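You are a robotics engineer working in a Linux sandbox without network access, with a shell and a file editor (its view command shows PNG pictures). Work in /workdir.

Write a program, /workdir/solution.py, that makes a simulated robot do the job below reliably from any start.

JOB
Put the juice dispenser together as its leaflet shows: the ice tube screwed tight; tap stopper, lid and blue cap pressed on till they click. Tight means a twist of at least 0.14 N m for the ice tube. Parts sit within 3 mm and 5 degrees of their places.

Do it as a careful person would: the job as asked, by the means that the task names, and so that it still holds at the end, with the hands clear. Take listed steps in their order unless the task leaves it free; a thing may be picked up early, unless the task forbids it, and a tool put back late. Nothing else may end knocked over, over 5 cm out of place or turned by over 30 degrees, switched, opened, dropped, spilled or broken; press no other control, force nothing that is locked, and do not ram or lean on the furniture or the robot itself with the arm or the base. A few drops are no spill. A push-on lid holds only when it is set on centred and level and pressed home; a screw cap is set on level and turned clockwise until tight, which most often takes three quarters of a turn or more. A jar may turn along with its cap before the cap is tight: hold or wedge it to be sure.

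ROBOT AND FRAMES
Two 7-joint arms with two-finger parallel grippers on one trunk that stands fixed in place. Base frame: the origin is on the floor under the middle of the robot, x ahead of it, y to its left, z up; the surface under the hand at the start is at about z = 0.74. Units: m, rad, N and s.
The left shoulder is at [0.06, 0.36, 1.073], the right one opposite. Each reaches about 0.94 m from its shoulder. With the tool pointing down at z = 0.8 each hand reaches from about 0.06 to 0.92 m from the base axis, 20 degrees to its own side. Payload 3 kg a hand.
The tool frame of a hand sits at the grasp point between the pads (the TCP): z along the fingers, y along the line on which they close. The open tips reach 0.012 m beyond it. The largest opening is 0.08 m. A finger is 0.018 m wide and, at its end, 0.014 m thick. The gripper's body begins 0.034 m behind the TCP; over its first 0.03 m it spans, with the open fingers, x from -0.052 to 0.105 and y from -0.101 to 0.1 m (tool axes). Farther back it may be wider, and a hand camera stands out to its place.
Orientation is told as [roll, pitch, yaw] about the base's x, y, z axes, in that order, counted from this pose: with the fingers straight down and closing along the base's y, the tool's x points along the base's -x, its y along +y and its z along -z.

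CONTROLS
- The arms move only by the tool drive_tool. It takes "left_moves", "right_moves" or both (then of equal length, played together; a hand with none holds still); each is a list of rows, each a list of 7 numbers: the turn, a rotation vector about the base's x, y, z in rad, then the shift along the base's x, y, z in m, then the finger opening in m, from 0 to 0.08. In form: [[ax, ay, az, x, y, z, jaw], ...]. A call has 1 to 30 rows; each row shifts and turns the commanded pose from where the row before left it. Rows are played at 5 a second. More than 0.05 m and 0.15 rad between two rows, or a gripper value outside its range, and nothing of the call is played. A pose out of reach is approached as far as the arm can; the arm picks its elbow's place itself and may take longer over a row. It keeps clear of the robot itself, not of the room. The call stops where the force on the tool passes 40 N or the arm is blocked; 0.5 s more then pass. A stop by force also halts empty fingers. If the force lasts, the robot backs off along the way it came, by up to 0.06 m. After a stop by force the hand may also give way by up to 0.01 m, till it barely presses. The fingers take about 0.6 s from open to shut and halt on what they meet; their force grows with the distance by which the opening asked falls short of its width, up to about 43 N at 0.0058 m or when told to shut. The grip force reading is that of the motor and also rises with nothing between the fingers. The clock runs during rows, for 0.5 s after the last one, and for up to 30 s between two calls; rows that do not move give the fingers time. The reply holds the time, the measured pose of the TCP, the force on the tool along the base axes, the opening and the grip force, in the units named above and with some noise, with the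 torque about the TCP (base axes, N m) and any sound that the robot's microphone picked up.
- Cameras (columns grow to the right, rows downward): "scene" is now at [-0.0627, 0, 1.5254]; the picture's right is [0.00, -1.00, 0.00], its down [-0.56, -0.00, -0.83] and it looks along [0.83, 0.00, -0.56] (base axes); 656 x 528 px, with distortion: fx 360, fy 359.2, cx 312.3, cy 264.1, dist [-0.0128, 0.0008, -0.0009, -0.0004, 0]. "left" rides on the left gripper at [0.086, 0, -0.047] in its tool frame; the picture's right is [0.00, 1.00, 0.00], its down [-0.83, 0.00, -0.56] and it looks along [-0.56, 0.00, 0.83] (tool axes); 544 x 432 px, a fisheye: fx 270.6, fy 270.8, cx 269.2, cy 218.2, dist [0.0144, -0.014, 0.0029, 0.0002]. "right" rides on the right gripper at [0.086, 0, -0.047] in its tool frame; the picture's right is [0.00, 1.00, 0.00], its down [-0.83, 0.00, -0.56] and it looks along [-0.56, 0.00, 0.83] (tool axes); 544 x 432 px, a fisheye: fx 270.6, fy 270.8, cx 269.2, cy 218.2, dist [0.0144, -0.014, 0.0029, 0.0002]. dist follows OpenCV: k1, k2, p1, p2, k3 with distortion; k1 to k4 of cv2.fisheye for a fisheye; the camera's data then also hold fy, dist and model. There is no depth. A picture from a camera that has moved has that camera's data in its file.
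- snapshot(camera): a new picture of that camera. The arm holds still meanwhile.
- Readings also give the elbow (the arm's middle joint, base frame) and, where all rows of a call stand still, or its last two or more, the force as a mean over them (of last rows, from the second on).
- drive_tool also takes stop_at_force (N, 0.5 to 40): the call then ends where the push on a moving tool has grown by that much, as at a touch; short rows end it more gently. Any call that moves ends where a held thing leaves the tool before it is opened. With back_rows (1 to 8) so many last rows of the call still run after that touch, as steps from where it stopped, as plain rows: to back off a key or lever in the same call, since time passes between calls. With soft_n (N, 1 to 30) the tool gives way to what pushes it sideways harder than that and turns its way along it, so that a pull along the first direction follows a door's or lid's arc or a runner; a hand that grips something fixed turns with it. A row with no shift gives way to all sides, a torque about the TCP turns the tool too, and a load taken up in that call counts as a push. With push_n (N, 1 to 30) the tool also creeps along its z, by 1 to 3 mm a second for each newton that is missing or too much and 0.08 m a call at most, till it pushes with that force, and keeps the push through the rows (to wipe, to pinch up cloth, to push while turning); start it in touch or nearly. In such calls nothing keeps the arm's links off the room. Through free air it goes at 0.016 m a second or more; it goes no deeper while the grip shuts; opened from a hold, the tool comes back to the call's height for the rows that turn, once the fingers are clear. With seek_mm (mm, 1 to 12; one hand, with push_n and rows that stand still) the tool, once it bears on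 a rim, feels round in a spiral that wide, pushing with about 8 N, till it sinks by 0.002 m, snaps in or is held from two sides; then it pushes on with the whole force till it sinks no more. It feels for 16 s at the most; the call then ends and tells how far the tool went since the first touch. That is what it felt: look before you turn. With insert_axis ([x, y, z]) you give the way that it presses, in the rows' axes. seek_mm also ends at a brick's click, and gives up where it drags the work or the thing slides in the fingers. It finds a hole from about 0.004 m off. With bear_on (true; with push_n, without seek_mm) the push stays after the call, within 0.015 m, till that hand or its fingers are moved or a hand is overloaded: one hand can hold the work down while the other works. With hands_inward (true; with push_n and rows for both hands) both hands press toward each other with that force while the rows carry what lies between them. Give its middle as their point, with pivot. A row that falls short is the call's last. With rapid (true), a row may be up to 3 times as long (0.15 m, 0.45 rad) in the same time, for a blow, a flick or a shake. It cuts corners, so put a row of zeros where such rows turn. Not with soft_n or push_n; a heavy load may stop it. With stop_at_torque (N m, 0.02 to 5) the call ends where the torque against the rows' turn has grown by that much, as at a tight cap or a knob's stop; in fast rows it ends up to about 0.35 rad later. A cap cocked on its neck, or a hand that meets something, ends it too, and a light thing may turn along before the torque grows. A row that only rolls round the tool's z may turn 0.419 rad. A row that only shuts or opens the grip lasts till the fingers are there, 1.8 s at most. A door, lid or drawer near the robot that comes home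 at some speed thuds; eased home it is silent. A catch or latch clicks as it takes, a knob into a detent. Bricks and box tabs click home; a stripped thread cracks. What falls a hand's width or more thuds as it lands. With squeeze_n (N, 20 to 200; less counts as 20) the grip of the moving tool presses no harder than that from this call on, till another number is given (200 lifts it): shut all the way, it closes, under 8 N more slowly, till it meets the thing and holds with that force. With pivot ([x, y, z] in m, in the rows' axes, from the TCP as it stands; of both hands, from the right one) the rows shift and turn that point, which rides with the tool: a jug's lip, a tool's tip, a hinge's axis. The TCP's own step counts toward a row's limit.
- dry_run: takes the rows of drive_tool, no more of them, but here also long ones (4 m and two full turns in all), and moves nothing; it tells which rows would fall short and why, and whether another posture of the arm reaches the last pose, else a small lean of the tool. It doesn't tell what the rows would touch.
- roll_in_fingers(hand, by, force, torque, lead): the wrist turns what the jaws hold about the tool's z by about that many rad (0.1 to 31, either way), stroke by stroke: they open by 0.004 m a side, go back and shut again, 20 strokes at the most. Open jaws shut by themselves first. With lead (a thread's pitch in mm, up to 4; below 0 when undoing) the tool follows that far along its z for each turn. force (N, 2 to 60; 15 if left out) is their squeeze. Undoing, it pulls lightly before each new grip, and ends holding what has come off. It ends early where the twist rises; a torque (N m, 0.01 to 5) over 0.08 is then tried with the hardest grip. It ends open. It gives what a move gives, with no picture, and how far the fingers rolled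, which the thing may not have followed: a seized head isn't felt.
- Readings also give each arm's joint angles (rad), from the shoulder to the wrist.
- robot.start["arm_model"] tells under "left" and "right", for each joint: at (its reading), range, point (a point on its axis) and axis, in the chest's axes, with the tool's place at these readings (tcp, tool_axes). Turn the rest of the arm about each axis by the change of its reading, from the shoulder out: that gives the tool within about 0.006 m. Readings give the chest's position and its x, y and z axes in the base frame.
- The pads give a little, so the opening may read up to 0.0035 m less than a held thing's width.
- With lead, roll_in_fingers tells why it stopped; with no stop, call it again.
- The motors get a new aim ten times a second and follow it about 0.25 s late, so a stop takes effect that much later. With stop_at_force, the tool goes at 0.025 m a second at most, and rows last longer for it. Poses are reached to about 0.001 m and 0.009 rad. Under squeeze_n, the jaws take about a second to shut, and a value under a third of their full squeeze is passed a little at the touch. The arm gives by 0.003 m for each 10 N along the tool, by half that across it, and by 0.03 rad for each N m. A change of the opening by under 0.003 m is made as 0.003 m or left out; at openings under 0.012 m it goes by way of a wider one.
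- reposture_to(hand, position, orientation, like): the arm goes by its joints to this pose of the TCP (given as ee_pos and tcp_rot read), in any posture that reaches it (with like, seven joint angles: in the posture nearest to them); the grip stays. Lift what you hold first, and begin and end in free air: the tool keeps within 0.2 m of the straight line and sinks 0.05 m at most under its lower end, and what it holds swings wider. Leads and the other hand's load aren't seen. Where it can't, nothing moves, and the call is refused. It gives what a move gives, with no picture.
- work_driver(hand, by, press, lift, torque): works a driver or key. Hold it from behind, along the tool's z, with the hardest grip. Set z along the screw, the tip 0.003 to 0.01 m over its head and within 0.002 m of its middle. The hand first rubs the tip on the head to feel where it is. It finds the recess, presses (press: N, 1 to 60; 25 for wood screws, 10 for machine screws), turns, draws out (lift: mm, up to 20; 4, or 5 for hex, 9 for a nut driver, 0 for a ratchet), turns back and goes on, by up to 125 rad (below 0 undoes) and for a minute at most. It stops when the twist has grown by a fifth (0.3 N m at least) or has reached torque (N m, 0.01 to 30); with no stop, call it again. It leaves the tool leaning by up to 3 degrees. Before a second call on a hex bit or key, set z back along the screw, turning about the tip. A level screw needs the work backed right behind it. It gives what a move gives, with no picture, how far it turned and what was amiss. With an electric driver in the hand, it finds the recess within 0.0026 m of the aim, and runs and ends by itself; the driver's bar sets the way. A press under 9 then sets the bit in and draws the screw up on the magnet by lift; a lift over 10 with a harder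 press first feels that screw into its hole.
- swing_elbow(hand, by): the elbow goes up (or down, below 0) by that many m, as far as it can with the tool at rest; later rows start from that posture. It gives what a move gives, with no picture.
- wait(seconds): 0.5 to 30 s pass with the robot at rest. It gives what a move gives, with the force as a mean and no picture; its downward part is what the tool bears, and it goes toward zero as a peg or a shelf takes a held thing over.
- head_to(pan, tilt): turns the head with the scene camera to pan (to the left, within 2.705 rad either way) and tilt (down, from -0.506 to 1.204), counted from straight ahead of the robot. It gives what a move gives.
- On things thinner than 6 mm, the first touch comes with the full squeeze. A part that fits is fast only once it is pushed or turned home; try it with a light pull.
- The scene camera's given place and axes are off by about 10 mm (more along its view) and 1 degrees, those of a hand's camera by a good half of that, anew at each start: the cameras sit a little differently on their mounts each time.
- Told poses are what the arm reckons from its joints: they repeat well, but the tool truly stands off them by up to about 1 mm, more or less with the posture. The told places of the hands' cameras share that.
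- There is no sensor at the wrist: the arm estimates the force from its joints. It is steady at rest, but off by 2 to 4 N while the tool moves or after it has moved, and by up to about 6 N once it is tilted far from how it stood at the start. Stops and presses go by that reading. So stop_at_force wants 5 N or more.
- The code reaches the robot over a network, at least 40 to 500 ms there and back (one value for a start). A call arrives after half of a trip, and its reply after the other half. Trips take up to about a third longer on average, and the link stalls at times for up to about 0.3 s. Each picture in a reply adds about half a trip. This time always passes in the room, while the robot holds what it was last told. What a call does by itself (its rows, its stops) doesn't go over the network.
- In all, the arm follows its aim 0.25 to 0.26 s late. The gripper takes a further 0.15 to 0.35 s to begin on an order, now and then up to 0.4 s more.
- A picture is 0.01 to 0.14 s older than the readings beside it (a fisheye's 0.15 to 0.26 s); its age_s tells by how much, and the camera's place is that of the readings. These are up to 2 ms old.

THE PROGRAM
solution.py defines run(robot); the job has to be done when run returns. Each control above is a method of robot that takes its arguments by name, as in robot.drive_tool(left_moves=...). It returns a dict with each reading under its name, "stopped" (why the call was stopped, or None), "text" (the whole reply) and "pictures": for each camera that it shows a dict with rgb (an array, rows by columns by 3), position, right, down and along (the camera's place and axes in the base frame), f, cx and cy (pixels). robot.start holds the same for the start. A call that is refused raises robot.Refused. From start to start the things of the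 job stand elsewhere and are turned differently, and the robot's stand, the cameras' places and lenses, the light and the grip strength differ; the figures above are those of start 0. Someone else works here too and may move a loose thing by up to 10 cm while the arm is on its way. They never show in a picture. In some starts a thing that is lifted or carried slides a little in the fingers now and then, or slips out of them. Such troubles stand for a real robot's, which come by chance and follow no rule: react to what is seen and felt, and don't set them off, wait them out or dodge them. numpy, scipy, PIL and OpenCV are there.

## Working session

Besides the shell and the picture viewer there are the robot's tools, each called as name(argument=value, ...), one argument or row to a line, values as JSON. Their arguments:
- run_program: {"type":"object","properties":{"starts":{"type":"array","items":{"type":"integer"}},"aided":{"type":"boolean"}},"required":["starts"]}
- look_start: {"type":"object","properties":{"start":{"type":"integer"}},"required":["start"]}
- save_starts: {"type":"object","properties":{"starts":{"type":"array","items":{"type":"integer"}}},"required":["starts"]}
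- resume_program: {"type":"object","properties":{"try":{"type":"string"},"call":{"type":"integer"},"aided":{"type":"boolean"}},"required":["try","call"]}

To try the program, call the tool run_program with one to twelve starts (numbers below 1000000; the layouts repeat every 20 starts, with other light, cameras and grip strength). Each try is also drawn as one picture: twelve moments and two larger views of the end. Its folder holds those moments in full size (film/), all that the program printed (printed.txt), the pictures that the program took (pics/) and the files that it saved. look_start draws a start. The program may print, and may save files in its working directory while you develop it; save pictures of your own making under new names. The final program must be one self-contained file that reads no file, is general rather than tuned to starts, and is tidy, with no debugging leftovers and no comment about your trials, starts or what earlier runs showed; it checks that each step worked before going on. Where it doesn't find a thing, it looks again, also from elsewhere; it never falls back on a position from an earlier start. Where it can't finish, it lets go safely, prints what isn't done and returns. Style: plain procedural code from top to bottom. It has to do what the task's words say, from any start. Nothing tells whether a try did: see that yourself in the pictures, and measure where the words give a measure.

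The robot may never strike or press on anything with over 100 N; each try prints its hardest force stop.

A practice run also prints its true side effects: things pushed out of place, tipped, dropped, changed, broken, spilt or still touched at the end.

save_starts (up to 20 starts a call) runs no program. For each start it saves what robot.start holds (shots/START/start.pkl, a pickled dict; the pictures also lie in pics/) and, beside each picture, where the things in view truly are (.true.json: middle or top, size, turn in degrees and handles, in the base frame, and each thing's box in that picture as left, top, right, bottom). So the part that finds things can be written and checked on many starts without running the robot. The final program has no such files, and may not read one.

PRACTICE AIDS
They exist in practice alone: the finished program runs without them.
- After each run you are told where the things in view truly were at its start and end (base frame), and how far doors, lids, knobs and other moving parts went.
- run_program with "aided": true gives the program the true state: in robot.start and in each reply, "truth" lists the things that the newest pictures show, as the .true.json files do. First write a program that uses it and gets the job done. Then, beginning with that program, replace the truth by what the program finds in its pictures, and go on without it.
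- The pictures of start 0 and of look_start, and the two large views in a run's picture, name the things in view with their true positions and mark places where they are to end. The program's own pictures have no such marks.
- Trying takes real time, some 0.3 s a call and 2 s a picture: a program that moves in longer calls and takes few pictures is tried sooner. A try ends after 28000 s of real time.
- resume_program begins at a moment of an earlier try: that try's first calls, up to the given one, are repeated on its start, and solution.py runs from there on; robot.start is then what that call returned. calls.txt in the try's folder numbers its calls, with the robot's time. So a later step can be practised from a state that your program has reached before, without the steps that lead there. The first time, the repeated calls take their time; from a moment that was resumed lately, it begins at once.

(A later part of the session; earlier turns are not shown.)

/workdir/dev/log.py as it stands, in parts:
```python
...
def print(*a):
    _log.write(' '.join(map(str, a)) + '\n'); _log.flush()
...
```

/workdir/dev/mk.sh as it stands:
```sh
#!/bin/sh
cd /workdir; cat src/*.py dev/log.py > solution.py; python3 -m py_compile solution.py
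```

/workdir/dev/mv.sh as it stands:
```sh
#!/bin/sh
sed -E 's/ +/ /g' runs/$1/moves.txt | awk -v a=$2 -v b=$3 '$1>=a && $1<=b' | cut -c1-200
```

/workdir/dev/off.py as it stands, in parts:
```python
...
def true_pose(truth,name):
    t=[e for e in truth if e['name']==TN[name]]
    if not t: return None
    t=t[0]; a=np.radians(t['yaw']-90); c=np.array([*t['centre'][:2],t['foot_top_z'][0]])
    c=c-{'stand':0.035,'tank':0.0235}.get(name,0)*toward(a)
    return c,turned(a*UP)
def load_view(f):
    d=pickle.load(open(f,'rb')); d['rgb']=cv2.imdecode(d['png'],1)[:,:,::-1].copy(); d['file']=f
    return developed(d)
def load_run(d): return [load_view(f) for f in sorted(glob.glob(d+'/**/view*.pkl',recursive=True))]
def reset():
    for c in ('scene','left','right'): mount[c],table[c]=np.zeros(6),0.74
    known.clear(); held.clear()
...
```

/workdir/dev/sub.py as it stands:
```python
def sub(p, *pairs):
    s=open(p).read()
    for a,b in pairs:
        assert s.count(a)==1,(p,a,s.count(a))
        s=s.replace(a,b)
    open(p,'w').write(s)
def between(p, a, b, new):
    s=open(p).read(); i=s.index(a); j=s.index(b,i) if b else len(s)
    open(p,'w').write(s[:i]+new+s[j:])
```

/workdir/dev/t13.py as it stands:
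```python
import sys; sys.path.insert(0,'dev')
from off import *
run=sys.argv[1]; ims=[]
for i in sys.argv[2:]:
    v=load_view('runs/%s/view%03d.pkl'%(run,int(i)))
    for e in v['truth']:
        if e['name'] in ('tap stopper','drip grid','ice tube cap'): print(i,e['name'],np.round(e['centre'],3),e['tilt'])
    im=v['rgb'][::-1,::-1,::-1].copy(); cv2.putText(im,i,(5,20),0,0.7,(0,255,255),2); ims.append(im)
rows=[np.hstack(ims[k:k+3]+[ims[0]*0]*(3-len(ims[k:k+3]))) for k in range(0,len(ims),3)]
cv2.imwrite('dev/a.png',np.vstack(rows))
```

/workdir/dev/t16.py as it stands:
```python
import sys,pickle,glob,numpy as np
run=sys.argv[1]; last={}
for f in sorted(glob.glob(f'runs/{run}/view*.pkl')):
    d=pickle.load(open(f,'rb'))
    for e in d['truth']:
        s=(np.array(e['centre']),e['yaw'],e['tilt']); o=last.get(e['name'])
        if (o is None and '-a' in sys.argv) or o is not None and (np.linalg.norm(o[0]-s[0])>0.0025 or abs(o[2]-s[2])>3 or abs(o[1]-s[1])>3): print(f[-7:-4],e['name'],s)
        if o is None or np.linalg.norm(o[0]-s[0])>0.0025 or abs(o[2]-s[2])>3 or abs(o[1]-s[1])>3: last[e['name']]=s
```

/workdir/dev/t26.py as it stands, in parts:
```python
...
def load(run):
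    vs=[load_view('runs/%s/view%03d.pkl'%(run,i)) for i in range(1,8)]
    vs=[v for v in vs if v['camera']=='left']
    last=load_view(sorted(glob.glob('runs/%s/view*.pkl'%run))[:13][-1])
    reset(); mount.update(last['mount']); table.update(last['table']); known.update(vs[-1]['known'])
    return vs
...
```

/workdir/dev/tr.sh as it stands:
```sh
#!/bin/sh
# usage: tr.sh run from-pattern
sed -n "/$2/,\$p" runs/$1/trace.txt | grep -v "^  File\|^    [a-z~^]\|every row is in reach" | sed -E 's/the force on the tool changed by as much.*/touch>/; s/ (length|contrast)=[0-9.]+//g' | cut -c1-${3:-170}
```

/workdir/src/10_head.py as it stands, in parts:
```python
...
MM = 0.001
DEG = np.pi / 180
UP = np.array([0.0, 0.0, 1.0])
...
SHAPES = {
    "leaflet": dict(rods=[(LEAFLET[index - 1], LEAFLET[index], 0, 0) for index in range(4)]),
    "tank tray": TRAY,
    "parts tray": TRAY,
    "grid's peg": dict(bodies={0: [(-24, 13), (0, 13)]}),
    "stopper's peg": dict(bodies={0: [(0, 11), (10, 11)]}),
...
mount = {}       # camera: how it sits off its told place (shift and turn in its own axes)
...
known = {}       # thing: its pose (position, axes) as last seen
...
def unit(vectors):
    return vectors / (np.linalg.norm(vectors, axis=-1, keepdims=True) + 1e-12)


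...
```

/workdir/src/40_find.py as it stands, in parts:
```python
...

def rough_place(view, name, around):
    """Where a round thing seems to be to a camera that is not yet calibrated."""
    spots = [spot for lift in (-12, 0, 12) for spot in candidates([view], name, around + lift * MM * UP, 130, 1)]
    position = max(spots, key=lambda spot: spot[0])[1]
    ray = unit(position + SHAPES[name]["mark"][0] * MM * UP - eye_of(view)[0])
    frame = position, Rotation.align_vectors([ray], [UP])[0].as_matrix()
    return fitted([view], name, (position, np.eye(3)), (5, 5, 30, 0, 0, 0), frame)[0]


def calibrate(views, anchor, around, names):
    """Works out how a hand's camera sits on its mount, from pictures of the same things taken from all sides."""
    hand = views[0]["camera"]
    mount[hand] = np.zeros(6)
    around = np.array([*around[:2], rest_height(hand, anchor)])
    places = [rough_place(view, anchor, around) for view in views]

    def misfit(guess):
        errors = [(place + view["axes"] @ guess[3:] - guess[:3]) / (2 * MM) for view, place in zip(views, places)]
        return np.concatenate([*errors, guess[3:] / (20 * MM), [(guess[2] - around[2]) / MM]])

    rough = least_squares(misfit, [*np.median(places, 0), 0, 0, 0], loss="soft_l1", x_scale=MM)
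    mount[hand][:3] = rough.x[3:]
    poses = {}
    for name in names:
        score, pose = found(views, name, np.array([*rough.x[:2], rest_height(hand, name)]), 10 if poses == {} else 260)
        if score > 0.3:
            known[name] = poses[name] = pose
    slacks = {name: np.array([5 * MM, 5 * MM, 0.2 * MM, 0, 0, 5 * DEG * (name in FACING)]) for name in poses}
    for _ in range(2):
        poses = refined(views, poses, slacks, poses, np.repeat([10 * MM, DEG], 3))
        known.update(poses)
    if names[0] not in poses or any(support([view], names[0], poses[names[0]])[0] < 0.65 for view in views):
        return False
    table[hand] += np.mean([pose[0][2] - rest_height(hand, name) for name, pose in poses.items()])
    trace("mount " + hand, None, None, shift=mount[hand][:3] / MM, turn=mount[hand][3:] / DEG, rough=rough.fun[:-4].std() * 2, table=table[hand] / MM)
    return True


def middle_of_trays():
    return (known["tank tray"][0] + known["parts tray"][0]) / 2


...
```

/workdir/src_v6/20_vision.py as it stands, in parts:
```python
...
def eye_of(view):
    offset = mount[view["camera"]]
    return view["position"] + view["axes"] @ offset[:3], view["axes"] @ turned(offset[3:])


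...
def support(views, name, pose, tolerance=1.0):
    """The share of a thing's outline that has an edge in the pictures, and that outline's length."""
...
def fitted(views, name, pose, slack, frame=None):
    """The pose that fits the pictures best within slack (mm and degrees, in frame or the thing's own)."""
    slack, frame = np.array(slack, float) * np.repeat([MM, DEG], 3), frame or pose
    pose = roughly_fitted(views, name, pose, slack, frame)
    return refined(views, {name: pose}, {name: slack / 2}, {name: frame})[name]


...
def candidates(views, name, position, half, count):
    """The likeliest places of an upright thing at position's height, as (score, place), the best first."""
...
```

```bash
cd /workdir; cat > dev/t28.py <<'E'
import sys; sys.path.insert(0,'dev')
from off import *
for run,idx in (('049_start316',(1,5,9)),('049_start321',(2,6,10))):
  last=load_view('runs/%s/view020.pkl'%run)
  for i in idx:
    vs=[load_view('runs/%s/view%03d.pkl'%(run,k)) for k in range(i,i+4)]
    reset(); known.update({k:p for k,p in vs[0]['known'].items() if 'tray' in k})
    tr=true_pose(vs[0]['truth'],'stand')
    around=np.array([*middle_of_trays()[:2],0.74])
    for v in vs:
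        p=rough_place(v,'column',around)
        off=(tr[0]-p)@v['axes']/MM
        print(run,i,'offset in camera axes',off,'true mount',last['mount']['left'][:3]/MM, 'share',round(support([v],'column',(p,np.eye(3)))[0],2))
    ok=calibrate(vs,'column',around,['stand'])
    print('  ->',ok,mount['left']/np.repeat([MM,DEG],3),[round(support([v],'stand',known['stand'])[0],2) for v in vs],(known['stand'][0]-tr[0])/MM)
    mount['left']=last['mount']['left']
    print('  true:',[round(support([v],'stand',fitted(vs,'stand',tr,(2,2,1,0,0,2)))[0],2) for v in vs])
E
python3 dev/t28.py; python3 dev/t13.py 049_start316 1 2 3 4 5 6 >/dev/null
```

```text
049_start316 1 offset in camera axes [-5.48  5.96 -5.75] true mount [-5.29  6.12 -5.66] share 0.81
049_start316 1 offset in camera axes [-4.72  5.97 -5.4 ] true mount [-5.29  6.12 -5.66] share 0.8
049_start316 1 offset in camera axes [-5.55  6.01 -5.55] true mount [-5.29  6.12 -5.66] share 0.85
049_start316 1 offset in camera axes [-30.2    9.62  26.3 ] true mount [-5.29  6.12 -5.66] share 0.4
  -> False [-3.05 11.28  0.06 -0.03 -0.38  0.02] [np.float64(0.78), np.float64(0.44), np.float64(0.37), np.float64(0.35)] [8.26 1.06 0.55]
  true: [np.float64(0.78), np.float64(0.76), np.float64(0.77), np.float64(0.75)]
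049_start316 5 offset in camera axes [-5.06  5.89 -5.52] true mount [-5.29  6.12 -5.66] share 0.83
049_start316 5 offset in camera axes [-4.64  6.08 -5.65] true mount [-5.29  6.12 -5.66] share 0.83
049_start316 5 offset in camera axes [-5.14  5.75 -5.4 ] true mount [-5.29  6.12 -5.66] share 0.87
049_start316 5 offset in camera axes [-5.34  6.04 -5.32] true mount [-5.29  6.12 -5.66] share 0.8
  -> True [-6.36  6.32 -5.6   0.05  0.32 -0.34] [np.float64(0.81), np.float64(0.78), np.float64(0.81), np.float64(0.78)] [-0.02 -0.3  -0.  ]
  true: [np.float64(0.8), np.float64(0.78), np.float64(0.81), np.float64(0.77)]
049_start316 9 offset in camera axes [-5.16  6.05 -5.87] true mount [-5.29  6.12 -5.66] share 0.83
049_start316 9 offset in camera axes [-4.66  5.91 -5.72] true mount [-5.29  6.12 -5.66] share 0.81
049_start316 9 offset in camera axes [-5.43  5.91 -5.59] true mount [-5.29  6.12 -5.66] share 0.85
049_start316 9 offset in camera axes [-5.04  6.12 -5.39] true mount [-5.29  6.12 -5.66] share 0.82
  -> True [-5.31  6.18 -5.69  0.04  0.08 -0.05] [np.float64(0.81), np.float64(0.78), np.float64(0.77), np.float64(0.76)] [ 0.15  0.03 -0.11]
  true: [np.float64(0.81), np.float64(0.78), np.float64(0.78), np.float64(0.76)]
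049_start321 2 offset in camera axes [-4.72  9.18 -8.69] true mount [-3.73  7.79 -8.85] share 0.84
049_start321 2 offset in camera axes [-4.7   8.99 -9.77] true mount [-3.73  7.79 -8.85] share 0.86
049_start321 2 offset in camera axes [-4.2  10.16 -8.83] true mount [-3.73  7.79 -8.85] share 0.93
049_start321 2 offset in camera axes [-29.25   5.1   20.73] true mount [-3.73  7.79 -8.85] share 0.45
  -> False [ 1.68 11.16 -7.46 -0.19 -1.51  0.88] [np.float64(0.86), np.float64(0.7), np.float64(0.41), np.float64(0.46)] [4.   1.84 0.9 ]
  true: [np.float64(0.85), np.float64(0.84), np.float64(0.85), np.float64(0.81)]
049_start321 6 offset in camera axes [-4.93  8.85 -8.95] true mount [-3.73  7.79 -8.85] share 0.85
049_start321 6 offset in camera axes [-4.46  8.81 -9.83] true mount [-3.73  7.79 -8.85] share 0.86
049_start321 6 offset in camera axes [-4.35 10.1  -8.9 ] true mount [-3.73  7.79 -8.85] share 0.94
049_start321 6 offset in camera axes [-18.72   3.16  12.64] true mount [-3.73  7.79 -8.85] share 0.48
  -> False [-1.21 10.67 -8.21 -0.24 -0.82  1.02] [np.float64(0.68), np.float64(0.84), np.float64(0.52), np.float64(0.41)] [2.94 3.61 0.27]
  true: [np.float64(0.79), np.float64(0.85), np.float64(0.87), np.float64(0.8)]
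049_start321 10 offset in camera axes [-4.4   9.29 -8.64] true mount [-3.73  7.79 -8.85] share 0.85
049_start321 10 offset in camera axes [-4.52  9.15 -9.11] true mount [-3.73  7.79 -8.85] share 0.86
049_start321 10 offset in camera axes [-4.07  9.9  -8.32] true mount [-3.73  7.79 -8.85] share 0.92
049_start321 10 offset in camera axes [-3.2  10.07 -9.06] true mount [-3.73  7.79 -8.85] share 0.84
  -> True [-3.76  7.98 -8.97 -0.33  0.02 -0.13] [np.float64(0.84), np.float64(0.84), np.float64(0.87), np.float64(0.83)] [-0.16  0.71 -0.22]
  true: [np.float64(0.84), np.float64(0.84), np.float64(0.87), np.float64(0.83)]
```

View /workdir/dev/a.png

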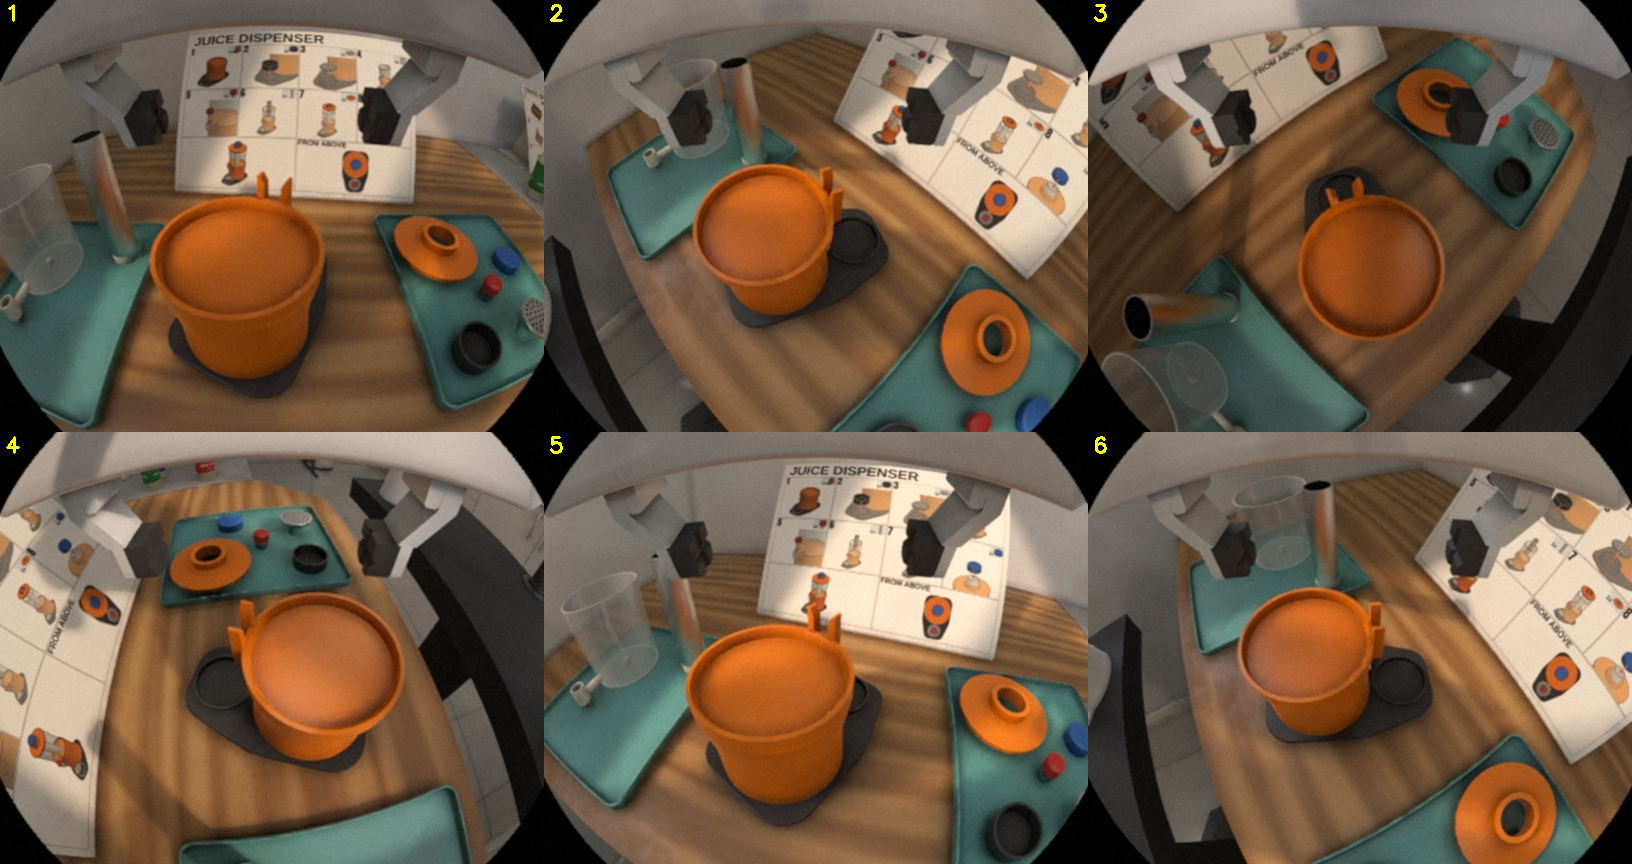

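```bash
cd /workdir; python3 - <<'E'
exec(open('dev/sub.py').read())
between('src/40_find.py','def rough_place','def calibrate','''def rough_place(view, name, around):
    """Where a round thing seems to be to a camera that is not yet calibrated."""
    poses = []
    for lift in (-20, -10, 0, 10, 20):
        for _, position in candidates([view], name, around + lift * MM * UP, 130, 2):
            ray = unit(position + SHAPES[name]["mark"][0] * MM * UP - eye_of(view)[0])
            frame = position, Rotation.align_vectors([ray], [UP])[0].as_matrix()
            poses.append(fitted([view], name, (position, np.eye(3)), (6, 6, 25, 0, 0, 0), frame))
    return max(poses, key=lambda pose: support([view], name, pose)[0])[0]


''')
sub('src/40_find.py',('''    mount[hand] = np.zeros(6)
    around =''','''    mount[hand] = np.zeros(6)
    for name in names:
        known.pop(name, None)
    around ='''),('loss="soft_l1", x_scale=MM','loss="cauchy", x_scale=MM'))
E
sed -n '/^def rough_place/,/^def middle_of_trays/p' src/40_find.py
cat > dev/t28.py <<'E'
import sys; sys.path.insert(0,'dev')
from off import *
import off
runs=[r.split('/')[1] for r in sorted(glob.glob('runs/0[234]*')) if len(glob.glob(r+'/view*.pkl'))>14 and r.split('/')[1][:3] in ('021','023','031','032','033','034','035','049','046')]
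runs=runs[int(sys.argv[1])::2]
for run in runs:
    fs=sorted(glob.glob('runs/%s/view*.pkl'%run))[:20]
    cams=[pickle.load(open(f,'rb'))['camera'] for f in fs]
    last=pickle.load(open(fs[-1],'rb'))
    out=run
    for hand,anchor,names in (('left','column',['stand']),('right','lid',["lid", "cup", "grid", "stopper", "cap"])):
        i=cams.index(hand)
        vs=[load_view(f) for f in fs[i:i+4]]
        if len(vs)<4 or any(v['camera']!=hand for v in vs): continue
        reset(); known.update({k:p for k,p in vs[0]['known'].items() if k not in names})
        around=middle_of_trays() if hand=='left' else known['parts tray'][0]
        rp=off.rough_place; got=[]
        def spy(v,n,a):
            p=rp(v,n,a); got.append(support([v],n,(p,np.eye(3)))[0]); return p
        off.rough_place=spy
        t=time.time(); ok=calibrate(vs,anchor,around,names); off.rough_place=rp
        out+=' | %s %s rough %.2f d %.1f min %.2f n%d t%.0f'%(hand,ok,min(got),np.linalg.norm((mount[hand]-last['mount'][hand])[:3])/MM,min(support([v],names[0],known[names[0]])[0] for v in vs) if names[0] in known else 0,sum(n in known for n in names),time.time()-t)
    print(out,flush=True)
E
(OMP_NUM_THREADS=1 python3 dev/t28.py 0 > dev/o1.txt 2>&1 &  OMP_NUM_THREADS=1 python3 dev/t28.py 1 > dev/o2.txt 2>&1; wait); cat dev/o1.txt dev/o2.txt | sort
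```

```text
def rough_place(view, name, around):
    """Where a round thing seems to be to a camera that is not yet calibrated."""
    poses = []
    for lift in (-20, -10, 0, 10, 20):
        for _, position in candidates([view], name, around + lift * MM * UP, 130, 2):
            ray = unit(position + SHAPES[name]["mark"][0] * MM * UP - eye_of(view)[0])
            frame = position, Rotation.align_vectors([ray], [UP])[0].as_matrix()
            poses.append(fitted([view], name, (position, np.eye(3)), (6, 6, 25, 0, 0, 0), frame))
    return max(poses, key=lambda pose: support([view], name, pose)[0])[0]


def calibrate(views, anchor, around, names):
    """Works out how a hand's camera sits on its mount, from pictures of the same things taken from all sides."""
    hand = views[0]["camera"]
    mount[hand] = np.zeros(6)
    for name in names:
        known.pop(name, None)
    around = np.array([*around[:2], rest_height(hand, anchor)])
    places = [rough_place(view, anchor, around) for view in views]

    def misfit(guess):
        errors = [(place + view["axes"] @ guess[3:] - guess[:3]) / (2 * MM) for view, place in zip(views, places)]
        return np.concatenate([*errors, guess[3:] / (20 * MM), [(guess[2] - around[2]) / MM]])

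    rough = least_squares(misfit, [*np.median(places, 0), 0, 0, 0], loss="cauchy", x_scale=MM)
    mount[hand][:3] = rough.x[3:]
    poses = {}
    for name in names:
        score, pose = found(views, name, np.array([*rough.x[:2], rest_height(hand, name)]), 10 if poses == {} else 260)
        if score > 0.3:
            known[name] = poses[name] = pose
    slacks = {name: np.array([5 * MM, 5 * MM, 0.2 * MM, 0, 0, 5 * DEG * (name in FACING)]) for name in poses}
    for _ in range(2):
        poses = refined(views, poses, slacks, poses, np.repeat([10 * MM, DEG], 3))
        known.update(poses)
    if names[0] not in poses or any(support([view], names[0], poses[names[0]])[0] < 0.65 for view in views):
        return False
    table[hand] += np.mean([pose[0][2] - rest_height(hand, name) for name, pose in poses.items()])
    trace("mount " + hand, None, None, shift=mount[hand][:3] / MM, turn=mount[hand][3:] / DEG, rough=rough.fun[:-4].std() * 2, table=table[hand] / MM)
    return True


def middle_of_trays():
    i=cams.index(hand)
    i=cams.index(hand)
  File "/workdir/dev/t28.py", line 12, in <module>
  File "/workdir/dev/t28.py", line 12, in <module>
021_start0 | left True rough 0.85 d 0.0 min 0.83 n1 t6 | right True rough 0.82 d 0.0 min 0.82 n5 t9
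021_start10 | left True rough 0.79 d 0.0 min 0.78 n1 t5 | right True rough 0.78 d 0.1 min 0.78 n5 t8
021_start2 | left True rough 0.72 d 0.0 min 0.79 n1 t5 | right True rough 0.84 d 0.0 min 0.84 n5 t8
021_start4 | left True rough 0.85 d 0.0 min 0.83 n1 t6 | right True rough 0.83 d 0.0 min 0.83 n5 t9
021_start5 | left True rough 0.82 d 0.0 min 0.81 n1 t5 | right True rough 0.76 d 0.0 min 0.81 n5 t8
021_start6 | left True rough 0.69 d 0.0 min 0.80 n1 t5 | right True rough 0.79 d 0.0 min 0.78 n5 t8
021_start7 | left True rough 0.71 d 0.0 min 0.73 n1 t6 | right True rough 0.81 d 0.0 min 0.85 n5 t8
021_start9 | left True rough 0.80 d 0.0 min 0.84 n1 t5 | right True rough 0.81 d 0.0 min 0.84 n5 t9
023_start11 | left True rough 0.78 d 0.0 min 0.85 n1 t5 | right True rough 0.81 d 0.0 min 0.81 n5 t8
023_start12 | left True rough 0.82 d 0.0 min 0.83 n1 t6 | right True rough 0.85 d 0.0 min 0.85 n5 t8
023_start13 | left True rough 0.76 d 0.0 min 0.78 n1 t6 | right True rough 0.83 d 0.1 min 0.84 n5 t9
023_start14 | left True rough 0.77 d 0.0 min 0.77 n1 t6 | right True rough 0.77 d 0.1 min 0.77 n5 t9
023_start15 | left True rough 0.70 d 0.0 min 0.78 n1 t6 | right True rough 0.76 d 0.0 min 0.75 n5 t9
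023_start16 | left True rough 0.84 d 0.0 min 0.83 n1 t5 | right True rough 0.77 d 0.0 min 0.80 n5 t9
023_start17 | left True rough 0.77 d 0.0 min 0.80 n1 t6 | right True rough 0.85 d 0.0 min 0.85 n5 t9
023_start18 | left True rough 0.78 d 0.0 min 0.80 n1 t6 | right True rough 0.80 d 0.0 min 0.82 n5 t9
023_start19 | left True rough 0.76 d 0.0 min 0.79 n1 t5 | right True rough 0.75 d 0.1 min 0.76 n5 t9
023_start2 | left True rough 0.72 d 0.0 min 0.78 n1 t5 | right True rough 0.85 d 0.0 min 0.85 n5 t9
023_start21 | left True rough 0.84 d 0.0 min 0.81 n1 t6 | right True rough 0.83 d 0.0 min 0.83 n5 t9
023_start3 | left True rough 0.76 d 0.0 min 0.78 n1 t6 | right True rough 0.83 d 0.0 min 0.85 n5 t9
031_start204 | left True rough 0.81 d 0.0 min 0.79 n1 t6 | right True rough 0.80 d 0.1 min 0.84 n5 t9
031_start208 | left True rough 0.77 d 0.0 min 0.82 n1 t6 | right True rough 0.85 d 0.0 min 0.83 n5 t9
031_start215 | left True rough 0.71 d 0.0 min 0.80 n1 t6 | right True rough 0.75 d 0.0 min 0.78 n5 t9
031_start216 | left True rough 0.82 d 0.0 min 0.80 n1 t5 | right True rough 0.85 d 0.0 min 0.86 n5 t8
032_start220 | left True rough 0.79 d 0.0 min 0.76 n1 t6 | right True rough 0.79 d 0.0 min 0.79 n5 t9
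032_start221 | left True rough 0.77 d 0.0 min 0.81 n1 t5 | right True rough 0.84 d 0.0 min 0.87 n5 t9
032_start222 | left True rough 0.73 d 0.0 min 0.82 n1 t6 | right True rough 0.82 d 0.0 min 0.82 n5 t9
032_start223 | left True rough 0.68 d 0.0 min 0.71 n1 t6 | right True rough 0.81 d 0.0 min 0.80 n5 t9
032_start224 | left True rough 0.83 d 0.0 min 0.78 n1 t5 | right True rough 0.80 d 0.0 min 0.83 n5 t8
032_start225 | left True rough 0.82 d 0.0 min 0.83 n1 t6 | right True rough 0.69 d 0.0 min 0.80 n5 t8
032_start226 | left True rough 0.73 d 0.0 min 0.81 n1 t5 | right True rough 0.73 d 0.0 min 0.75 n5 t8
032_start227 | left True rough 0.73 d 0.0 min 0.78 n1 t6 | right True rough 0.80 d 0.1 min 0.81 n5 t8
032_start228 | left True rough 0.70 d 0.0 min 0.75 n1 t6 | right True rough 0.78 d 0.1 min 0.78 n5 t9
032_start229 | left True rough 0.68 d 0.0 min 0.74 n1 t6 | right True rough 0.86 d 0.0 min 0.87 n5 t8
032_start230 | left True rough 0.79 d 0.0 min 0.79 n1 t6 | right True rough 0.73 d 0.0 min 0.75 n5 t9
032_start231 | left True rough 0.76 d 0.0 min 0.82 n1 t5 | right True rough 0.80 d 0.0 min 0.79 n5 t8
033_start232 | left True rough 0.76 d 0.0 min 0.81 n1 t5 | right True rough 0.75 d 0.0 min 0.76 n5 t8
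033_start233 | left True rough 0.76 d 0.0 min 0.80 n1 t5 | right True rough 0.79 d 0.0 min 0.79 n5 t8
033_start234 | left True rough 0.78 d 0.0 min 0.86 n1 t5 | right True rough 0.82 d 0.0 min 0.82 n5 t8
033_start235 | left True rough 0.78 d 0.0 min 0.82 n1 t5 | right True rough 0.84 d 0.0 min 0.85 n5 t9
033_start236 | left True rough 0.84 d 0.0 min 0.76 n1 t5 | right True rough 0.81 d 0.0 min 0.82 n5 t9
033_start237 | left True rough 0.76 d 0.0 min 0.82 n1 t6 | right True rough 0.85 d 0.0 min 0.83 n5 t9
033_start238 | left True rough 0.81 d 0.0 min 0.79 n1 t5 | right True rough 0.81 d 0.0 min 0.84 n5 t8
033_start239 | left True rough 0.82 d 0.0 min 0.80 n1 t5 | right True rough 0.79 d 0.0 min 0.79 n5 t8
033_start240 | left True rough 0.71 d 0.0 min 0.72 n1 t5 | right True rough 0.77 d 0.0 min 0.78 n5 t8
034_start241 | left True rough 0.79 d 0.0 min 0.75 n1 t5 | right True rough 0.74 d 0.0 min 0.74 n5 t8
034_start243 | left True rough 0.72 d 0.9 min 0.79 n1 t6 | right True rough 0.84 d 0.0 min 0.87 n5 t9
034_start248 | left True rough 0.79 d 0.0 min 0.82 n1 t6 | right True rough 0.84 d 0.0 min 0.85 n5 t9
034_start256 | left True rough 0.82 d 0.0 min 0.77 n1 t6 | right True rough 0.82 d 0.0 min 0.83 n5 t9
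035_start260 | left True rough 0.78 d 0.0 min 0.81 n1 t5 | right True rough 0.77 d 0.0 min 0.78 n5 t8
035_start261 | left True rough 0.85 d 0.0 min 0.80 n1 t5 | right True rough 0.78 d 0.0 min 0.80 n5 t8
035_start262 | left True rough 0.70 d 0.0 min 0.74 n1 t5 | right True rough 0.78 d 0.0 min 0.80 n5 t8
035_start263 | left True rough 0.77 d 0.0 min 0.81 n1 t6 | right True rough 0.81 d 0.0 min 0.82 n5 t8
035_start264 | left True rough 0.76 d 0.0 min 0.72 n1 t5 | right True rough 0.83 d 0.0 min 0.82 n5 t8
035_start265 | left True rough 0.82 d 0.0 min 0.79 n1 t5 | right True rough 0.81 d 0.0 min 0.83 n5 t8
Traceback (most recent call last):
Traceback (most recent call last):
ValueError: 'right' is not in list
ValueError: 'right' is not in list
```

```bash
cd /workdir; sed -i "s/in ('021','023','031','032','033','034','035','049','046')/in ('049','037')/" dev/t28.py; (OMP_NUM_THREADS=1 python3 dev/t28.py 0 > dev/o1.txt 2>&1 &  OMP_NUM_THREADS=1 python3 dev/t28.py 1 > dev/o2.txt 2>&1; wait); cat dev/o1.txt dev/o2.txt | sort; diff -r src src_v6 | head -90
```

```text
037_start261 | left True rough 0.85 d 0.0 min 0.80 n1 t6 | right True rough 0.79 d 0.0 min 0.79 n5 t9
037_start264 | left True rough 0.76 d 0.0 min 0.73 n1 t6 | right True rough 0.84 d 0.0 min 0.74 n5 t9
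037_start266 | left True rough 0.75 d 0.0 min 0.80 n1 t6 | right True rough 0.79 d 0.1 min 0.84 n5 t10
037_start267 | left True rough 0.78 d 0.0 min 0.80 n1 t7 | right True rough 0.81 d 0.0 min 0.84 n5 t9
049_start304 | left True rough 0.69 d 0.0 min 0.68 n1 t6 | right True rough 0.77 d 0.0 min 0.79 n5 t9
049_start308 | left True rough 0.76 d 0.0 min 0.79 n1 t6 | right True rough 0.80 d 0.0 min 0.81 n5 t10
049_start312 | left True rough 0.79 d 0.0 min 0.79 n1 t6 | right True rough 0.85 d 0.0 min 0.86 n5 t9
049_start313 | left True rough 0.74 d 0.0 min 0.77 n1 t6 | right True rough 0.80 d 0.0 min 0.82 n5 t9
049_start314 | left True rough 0.85 d 0.0 min 0.83 n1 t6 | right True rough 0.82 d 0.0 min 0.85 n5 t9
049_start315 | left True rough 0.71 d 0.0 min 0.77 n1 t6 | right True rough 0.81 d 0.0 min 0.82 n5 t9
049_start316 | left True rough 0.80 d 1.3 min 0.76 n1 t6 | right True rough 0.83 d 0.0 min 0.83 n5 t9
049_start317 | left True rough 0.82 d 0.0 min 0.84 n1 t6 | right True rough 0.82 d 0.1 min 0.78 n5 t9
049_start318 | left True rough 0.67 d 0.0 min 0.78 n1 t6 | right True rough 0.77 d 0.0 min 0.77 n5 t9
049_start319 | left True rough 0.83 d 0.0 min 0.83 n1 t6 | right True rough 0.80 d 0.0 min 0.84 n5 t9
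049_start321 | left True rough 0.84 d 1.1 min 0.83 n1 t6 | right True rough 0.80 d 10.3 min 0.81 n5 t9
049_start326 | left True rough 0.77 d 0.0 min 0.78 n1 t6 | right True rough 0.80 d 0.0 min 0.84 n5 t9
diff -r src/10_head.py src_v6/10_head.py
30d29
< LEAFLET = [(0, -210, 2), (0, 210, 2), (146, 210, 265), (146, -210, 265)]  # corners, from the middle of its foot
32d30
<     "leaflet": dict(rods=[(LEAFLET[index - 1], LEAFLET[index], 0, 0) for index in range(4)]),
diff -r src/30_motion.py src_v6/30_motion.py
63c63,66
<     """The least gap between some balls and the known things; the wall's side of the table counts as taken."""
---
>     """The least gap between some balls and the known things.
> 
>     The room behind the trays, where the leaflet leans, and the wall's side of the table count as taken.
>     """
71,72c74
<             if name == "leaflet":
<                 gaps += list(np.hypot((0.48 * z - 0.88 * x - 5).clip(0), (abs(y) - 220).clip(0)) - radii)
---
>                 gaps += list(0.85 * (175 - x + 0.6 * z) - radii)
diff -r src/40_find.py src_v6/40_find.py
43,49c43,47
<     poses = []
<     for lift in (-20, -10, 0, 10, 20):
<         for _, position in candidates([view], name, around + lift * MM * UP, 130, 2):
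<             ray = unit(position + SHAPES[name]["mark"][0] * MM * UP - eye_of(view)[0])
<             frame = position, Rotation.align_vectors([ray], [UP])[0].as_matrix()
<             poses.append(fitted([view], name, (position, np.eye(3)), (6, 6, 25, 0, 0, 0), frame))
<     return max(poses, key=lambda pose: support([view], name, pose)[0])[0]
---
>     spots = [spot for lift in (-12, 0, 12) for spot in candidates([view], name, around + lift * MM * UP, 130, 1)]
>     position = max(spots, key=lambda spot: spot[0])[1]
>     ray = unit(position + SHAPES[name]["mark"][0] * MM * UP - eye_of(view)[0])
>     frame = position, Rotation.align_vectors([ray], [UP])[0].as_matrix()
>     return fitted([view], name, (position, np.eye(3)), (5, 5, 30, 0, 0, 0), frame)[0]
56,57d53
<     for name in names:
<         known.pop(name, None)
65c61
<     rough = least_squares(misfit, [*np.median(places, 0), 0, 0, 0], loss="cauchy", x_scale=MM)
---
>     rough = least_squares(misfit, [*np.median(places, 0), 0, 0, 0], loss="soft_l1", x_scale=MM)
101c97
<     """Calibrates the left camera on the stand, and finds the leaflet, the tank and the tube."""
---
>     """Calibrates the left camera on the stand, and finds the tank and the tube."""
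107,110d102
<     poses = [fitted(views, "leaflet", (middle + [0.19, sideways, 0], np.eye(3)), (45, 60, 0, 0, 0, 12))
<              for sideways in (-0.1, -0.05, 0, 0.05, 0.1)]
<     known["leaflet"] = max(poses, key=lambda pose: support(views, "leaflet", pose)[0])
<     trace("leaflet", "leaflet", known["leaflet"], share=support(views, "leaflet", known["leaflet"])[0])
```

```bash
cd /workdir; sed -i 's/poses\[names\[0\]\])\[0\] < 0.65 for view/poses[names[0]])[0] < 0.6 for view/' src/40_find.py; for s in 321 304; do echo "--- $s"; sh dev/tr.sh 049_start$s "= cup" 200 | grep -v "is_there" | sed -n '1,/= grid/p' | head -40; python3 dev/t16.py 049_start$s | grep -v bottle | head -12; done
```

```text
--- 321
  ===== cup 
[view 20 left t=155 call 75]
[view 21 left t=187 call 88]
  grasp  how=(-45.1 33.0 9.0) room=6.15 reach=-345.78
[view 22 right t=199 call 94]
    <call 96 drive_tool t=204.0: stopped in row 7 (right hand): touch>
Trouble: the hand touched something on its way to the cup
[view 23 right t=216 call 104]
[view 24 right t=222 call 107]
[view 25 right t=252 call 110]
[view 26 right t=257 call 113]
  resting cup ERR(-0.9 -0.3 0.1) tilt 0.1/0 share=0.85 lean=0.13
  grasp  how=(-38.3 33.0 9.0) room=7.67 reach=-380.71
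[view 27 right t=286 call 117]
  shut  opening=56.80
[view 28 right t=300 call 125]
  grip cup ERR(-0.9 -0.3 -0.9) tilt 0.3/0 share=0.86 shift=(0.9 0.0 0.2) turn=(-0.1 0.5 -0.1)
[view 29 right t=307 call 129]
  grip cup ERR(-0.2 -0.1 -0.5) tilt 1.0/1 share=0.85 shift=(-0.5 0.2 0.8) turn=(0.2 -0.7 0.1)
    <call 131 drive_tool t=311.3: stopped in row 8 (right hand): touch>
  lowered  proud=(-0.2 1.0 -0.4) heard=[]
[view 30 right t=318 call 137]
  seat  off=(-0.4 0.2 -0.2) turn=(-0.0 -0.2 0.0)
  ===== grid 
021 dispenser stand (array([0.478, 0.1  , 0.808]), -66.0, 0)
023 drip cup (array([ 0.403, -0.148,  0.754]), -89.0, 0)
028 drip cup (array([0.37 , 0.055, 0.827]), -27.0, 0)
029 drip cup (array([0.422, 0.077, 0.778]), -27.0, 1)
030 drip cup (array([0.421, 0.076, 0.762]), -27.0, 0)
032 drip grid (array([0.371, 0.054, 0.836]), 13.0, 0)
033 drip grid (array([0.422, 0.075, 0.789]), 13.0, 1)
034 drip grid (array([0.422, 0.076, 0.771]), 12.0, 0)
036 dispenser tank (array([0.463, 0.162, 0.982]), -66.0, 0)
037 dispenser tank (array([0.489, 0.104, 0.954]), -66.0, 0)
038 dispenser tank (array([0.488, 0.105, 0.912]), -66.0, 0)
040 tap stopper (array([0.389, 0.061, 0.924]), -59.0, 0)
--- 304
  ===== cup 
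[view 11 left t=76 call 46]
[view 12 left t=103 call 60]
  grasp  how=(-59.0 33.0 9.0) room=5.72 reach=-345.91
[view 13 right t=113 call 66]
    <call 68 drive_tool t=116.7: stopped in row 7 (right hand): touch>
Trouble: the hand touched something on its way to the cup
[view 14 right t=126 call 76]
[view 15 right t=130 call 79]
[view 16 right t=159 call 82]
[view 17 right t=163 call 85]
  resting cup ERR(0.6 0.8 -0.5) tilt 0.4/0 share=0.85 lean=0.37
  grasp  how=(-41.9 33.0 9.0) room=5.43 reach=-402.67
[view 18 right t=191 call 89]
  shut  opening=56.90
[view 19 right t=201 call 97]
  grip cup ERR(-0.0 0.8 -0.5) tilt 0.1/0 share=0.91 shift=(0.1 0.6 -0.4) turn=(0.0 -0.2 -0.2)
[view 20 right t=206 call 101]
  grip cup ERR(-0.9 0.9 -0.1) tilt 0.5/0 share=0.86 shift=(0.2 0.0 -0.4) turn=(0.1 -0.3 -0.1)
    <call 103 drive_tool t=209.7: stopped in row 8 (right hand): touch>
  lowered  proud=(0.3 0.7 -0.2) heard=[]
[view 21 right t=214 call 109]
  seat  off=(-0.2 0.7 -0.3) turn=(0.3 0.1 0.0)
  ===== grid 
012 dispenser stand (array([0.463, 0.052, 0.808]), -68.0, 0)
014 drip cup (array([ 0.393, -0.183,  0.754]), -93.0, 0)
019 drip cup (array([0.354, 0.007, 0.829]), -28.0, 0)
020 drip cup (array([0.407, 0.029, 0.779]), -28.0, 0)
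021 drip cup (array([0.407, 0.03 , 0.762]), -28.0, 0)
028 drip grid (array([0.356, 0.009, 0.839]), 165.0, 1)
029 drip grid (array([0.407, 0.029, 0.789]), 165.0, 1)
030 drip grid (array([0.406, 0.03 , 0.771]), 165.0, 0)
032 dispenser tank (array([0.511, 0.479, 0.817]), -91.0, 12)
037 dispenser tank (array([0.518, 0.374, 0.857]), -109.0, 4)
038 dispenser tank (array([0.518, 0.373, 0.811]), -109.0, 0)
039 dispenser tank (array([0.452, 0.114, 0.982]), -68.0, 0)
```

```bash
cd /workdir; sh dev/mv.sh 049_start321 89 99; sh dev/mv.sh 049_start304 61 70; python3 dev/t16.py 049_start321 -a | grep "cup\|grid\|stopper\|tray" | head -6;  python3 dev/t16.py 049_start304 -a | grep "cup\|grid\|stopper\|tray" | head -6; sh dev/tr.sh 049_start321 "= cup" 200 | sed -n 1,12p; sh dev/tr.sh 049_start304 "= cup" 200 | sed -n 1,12p
```

```text
89 drive l t=190.9 (399.9 463.9 1100.3) rot(-0.2 -0.2 0.0) open 50.4 grip 0 F(2.5 -0.8 -0.5) M[0.18 0.27 0.16] q[-0.18 -0.63 -0.11 2.59 -0.06 1.18 -0.24] {}
90 repos l t=192.6 (400.2 464.1 1100.3) rot(0.0 -0.1 0.0) open 50.4 grip 0 F(0.7 -0.7 -0.3) M[0.14 0.21 0.11] q[ 0.12 -0.67 -0.36 2.58 -0.24 1.21 -0.08] {'position': [0.4, 0.4639885371864167, 1.1], 'o
92 drive r t=197.6 (404.7 -118.0 838.2) rot(-0.1 -32.9 -45.0) open 72.0 grip 0 F(1.2 -0.7 0.0) M[ 0.14 0.07 -0.07] q[-1.02 -0.59 1.92 2.66 -0.04 0.35 1.75] {}
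95 drive r t=201.5 (405.6 -118.5 802.8) rot(-0.1 -33.0 -45.0) open 72.0 grip 0 F(2.3 0.5 -0.1) M[ 0.03 0.31 -0.11] q[-1.15 -0.68 2.08 2.63 0.06 0.27 1.73] {}
96 drive r t=204.0 (405.7 -118.4 778.7) rot(-0.3 -32.9 -45.0) open 72.0 grip 0 F(2.3 -0.3 0.6) M[ 0.01 0.18 -0.07] q[-1.23 -0.72 2.18 2.61 0.09 0.23 1.74] {'stop_at_force': 8}
98 drive r t=207.2 (405.3 -118.7 804.1) rot(-0.1 -32.8 -45.0) open 72.0 grip 0 F(2.2 0.2 -1.7) M[ 0.02 0.15 -0.06] q[-1.14 -0.67 2.08 2.64 0.08 0.28 1.72] {}
99 drive r t=208.3 (382.9 -95.7 807.7) rot(-0.1 -33.0 -45.1) open 72.0 grip 0 F(2.5 -1.0 -1.9) M[ 0.03 0.03 -0.05] q[-1.04 -0.67 2.06 2.63 0.09 0.35 1.76] {}
61 drive l t=106.3 (400.8 410.0 1100.3) rot(-0.1 0.3 -0.1) open 50.0 grip 0 F(-0.5 -0.8 0.2) M[ 0.12 -0.13 0.1 ] q[ 0.02 -0.67 -0.15 2.61 -0.1 1.2 -0.06] {}
62 repos l t=108.2 (400.1 409.5 1099.8) rot(-0.1 0.3 -0.1) open 50.0 grip 0 F(-0.2 0.5 0.4) M[-0.01 -0.01 -0.06] q[ 0.3 -0.72 -0.38 2.61 -0.26 1.23 0.09] {'position': [0.4, 0.40979535887549673, 1.1], 
64 drive r t=112.3 (403.3 -154.3 836.4) rot(0.1 -33.3 -59.4) open 72.0 grip 0 F(-0.4 2.9 1.2) M[-0.13 -0.07 0.04] q[-1.02 -0.64 1.9 2.66 0.12 0.47 1.8 ] {}
67 drive r t=114.8 (404.0 -154.4 801.8) rot(-0.2 -32.7 -59.1) open 72.0 grip 0 F(0.6 1.7 0.0) M[-0.13 0.14 0.05] q[-1.15 -0.71 2.06 2.63 0.25 0.4 1.74] {}
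68 drive r t=116.7 (404.1 -153.1 778.5) rot(0.0 -33.0 -59.2) open 72.0 grip 0 F(0.0 2.2 4.3) M[-0.19 0.28 0.03] q[-1.23 -0.75 2.16 2.61 0.28 0.35 1.75] {'stop_at_force': 8}
70 drive r t=119.0 (404.3 -154.0 803.6) rot(0.3 -32.9 -59.4) open 72.0 grip 0 F(-0.5 2.8 1.7) M[-0.22 -0.05 0.1 ] q[-1.13 -0.71 2.05 2.64 0.26 0.4 1.74] {}
000 drip cup (array([ 0.406, -0.119,  0.754]), -89.0, 0)
000 drip grid (array([ 0.41 , -0.213,  0.773]), -89.0, 0)
000 tap stopper (array([ 0.478, -0.177,  0.759]), -89.0, 0)
000 dispenser tank tray (array([0.482, 0.384, 0.747]), -81.0, 0)
000 dispenser parts tray (array([ 0.498, -0.181,  0.754]), -89.0, 0)
023 drip cup (array([ 0.403, -0.148,  0.754]), -89.0, 0)
000 drip cup (array([ 0.403, -0.154,  0.754]), -92.0, 0)
000 drip grid (array([ 0.403, -0.249,  0.773]), -92.0, 0)
000 tap stopper (array([ 0.472, -0.216,  0.759]), -92.0, 0)
000 dispenser tank tray (array([0.499, 0.327, 0.747]), -92.0, 0)
000 dispenser parts tray (array([ 0.492, -0.222,  0.754]), -92.0, 0)
014 drip cup (array([ 0.393, -0.183,  0.754]), -93.0, 0)
  ===== cup 
[view 20 left t=155 call 75]
  is_there stand ERR(-0.1 0.9 0.0) yaw -0.6 share=0.85
[view 21 left t=187 call 88]
  is_there stand ERR(-0.7 0.7 0.1) yaw -0.7 share=0.86
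  grasp  how=(-45.1 33.0 9.0) room=6.15 reach=-345.78
[view 22 right t=199 call 94]
  is_there cup ERR(-0.7 0.2 -0.9) share=0.87
    <call 96 drive_tool t=204.0: stopped in row 7 (right hand): touch>
Trouble: the hand touched something on its way to the cup
[view 23 right t=216 call 104]
[view 24 right t=222 call 107]
  ===== cup 
[view 11 left t=76 call 46]
  is_there stand ERR(-0.8 -0.8 0.7) yaw 0.0 share=0.81
[view 12 left t=103 call 60]
  is_there stand ERR(0.0 -0.5 0.9) yaw 0.3 share=0.76
  grasp  how=(-59.0 33.0 9.0) room=5.72 reach=-345.91
[view 13 right t=113 call 66]
  is_there cup ERR(0.9 -0.3 -1.0) share=0.79
    <call 68 drive_tool t=116.7: stopped in row 7 (right hand): touch>
Trouble: the hand touched something on its way to the cup
[view 14 right t=126 call 76]
[view 15 right t=130 call 79]
```

```bash
cd /workdir; sh dev/mk.sh
```

```text
(no output)
```

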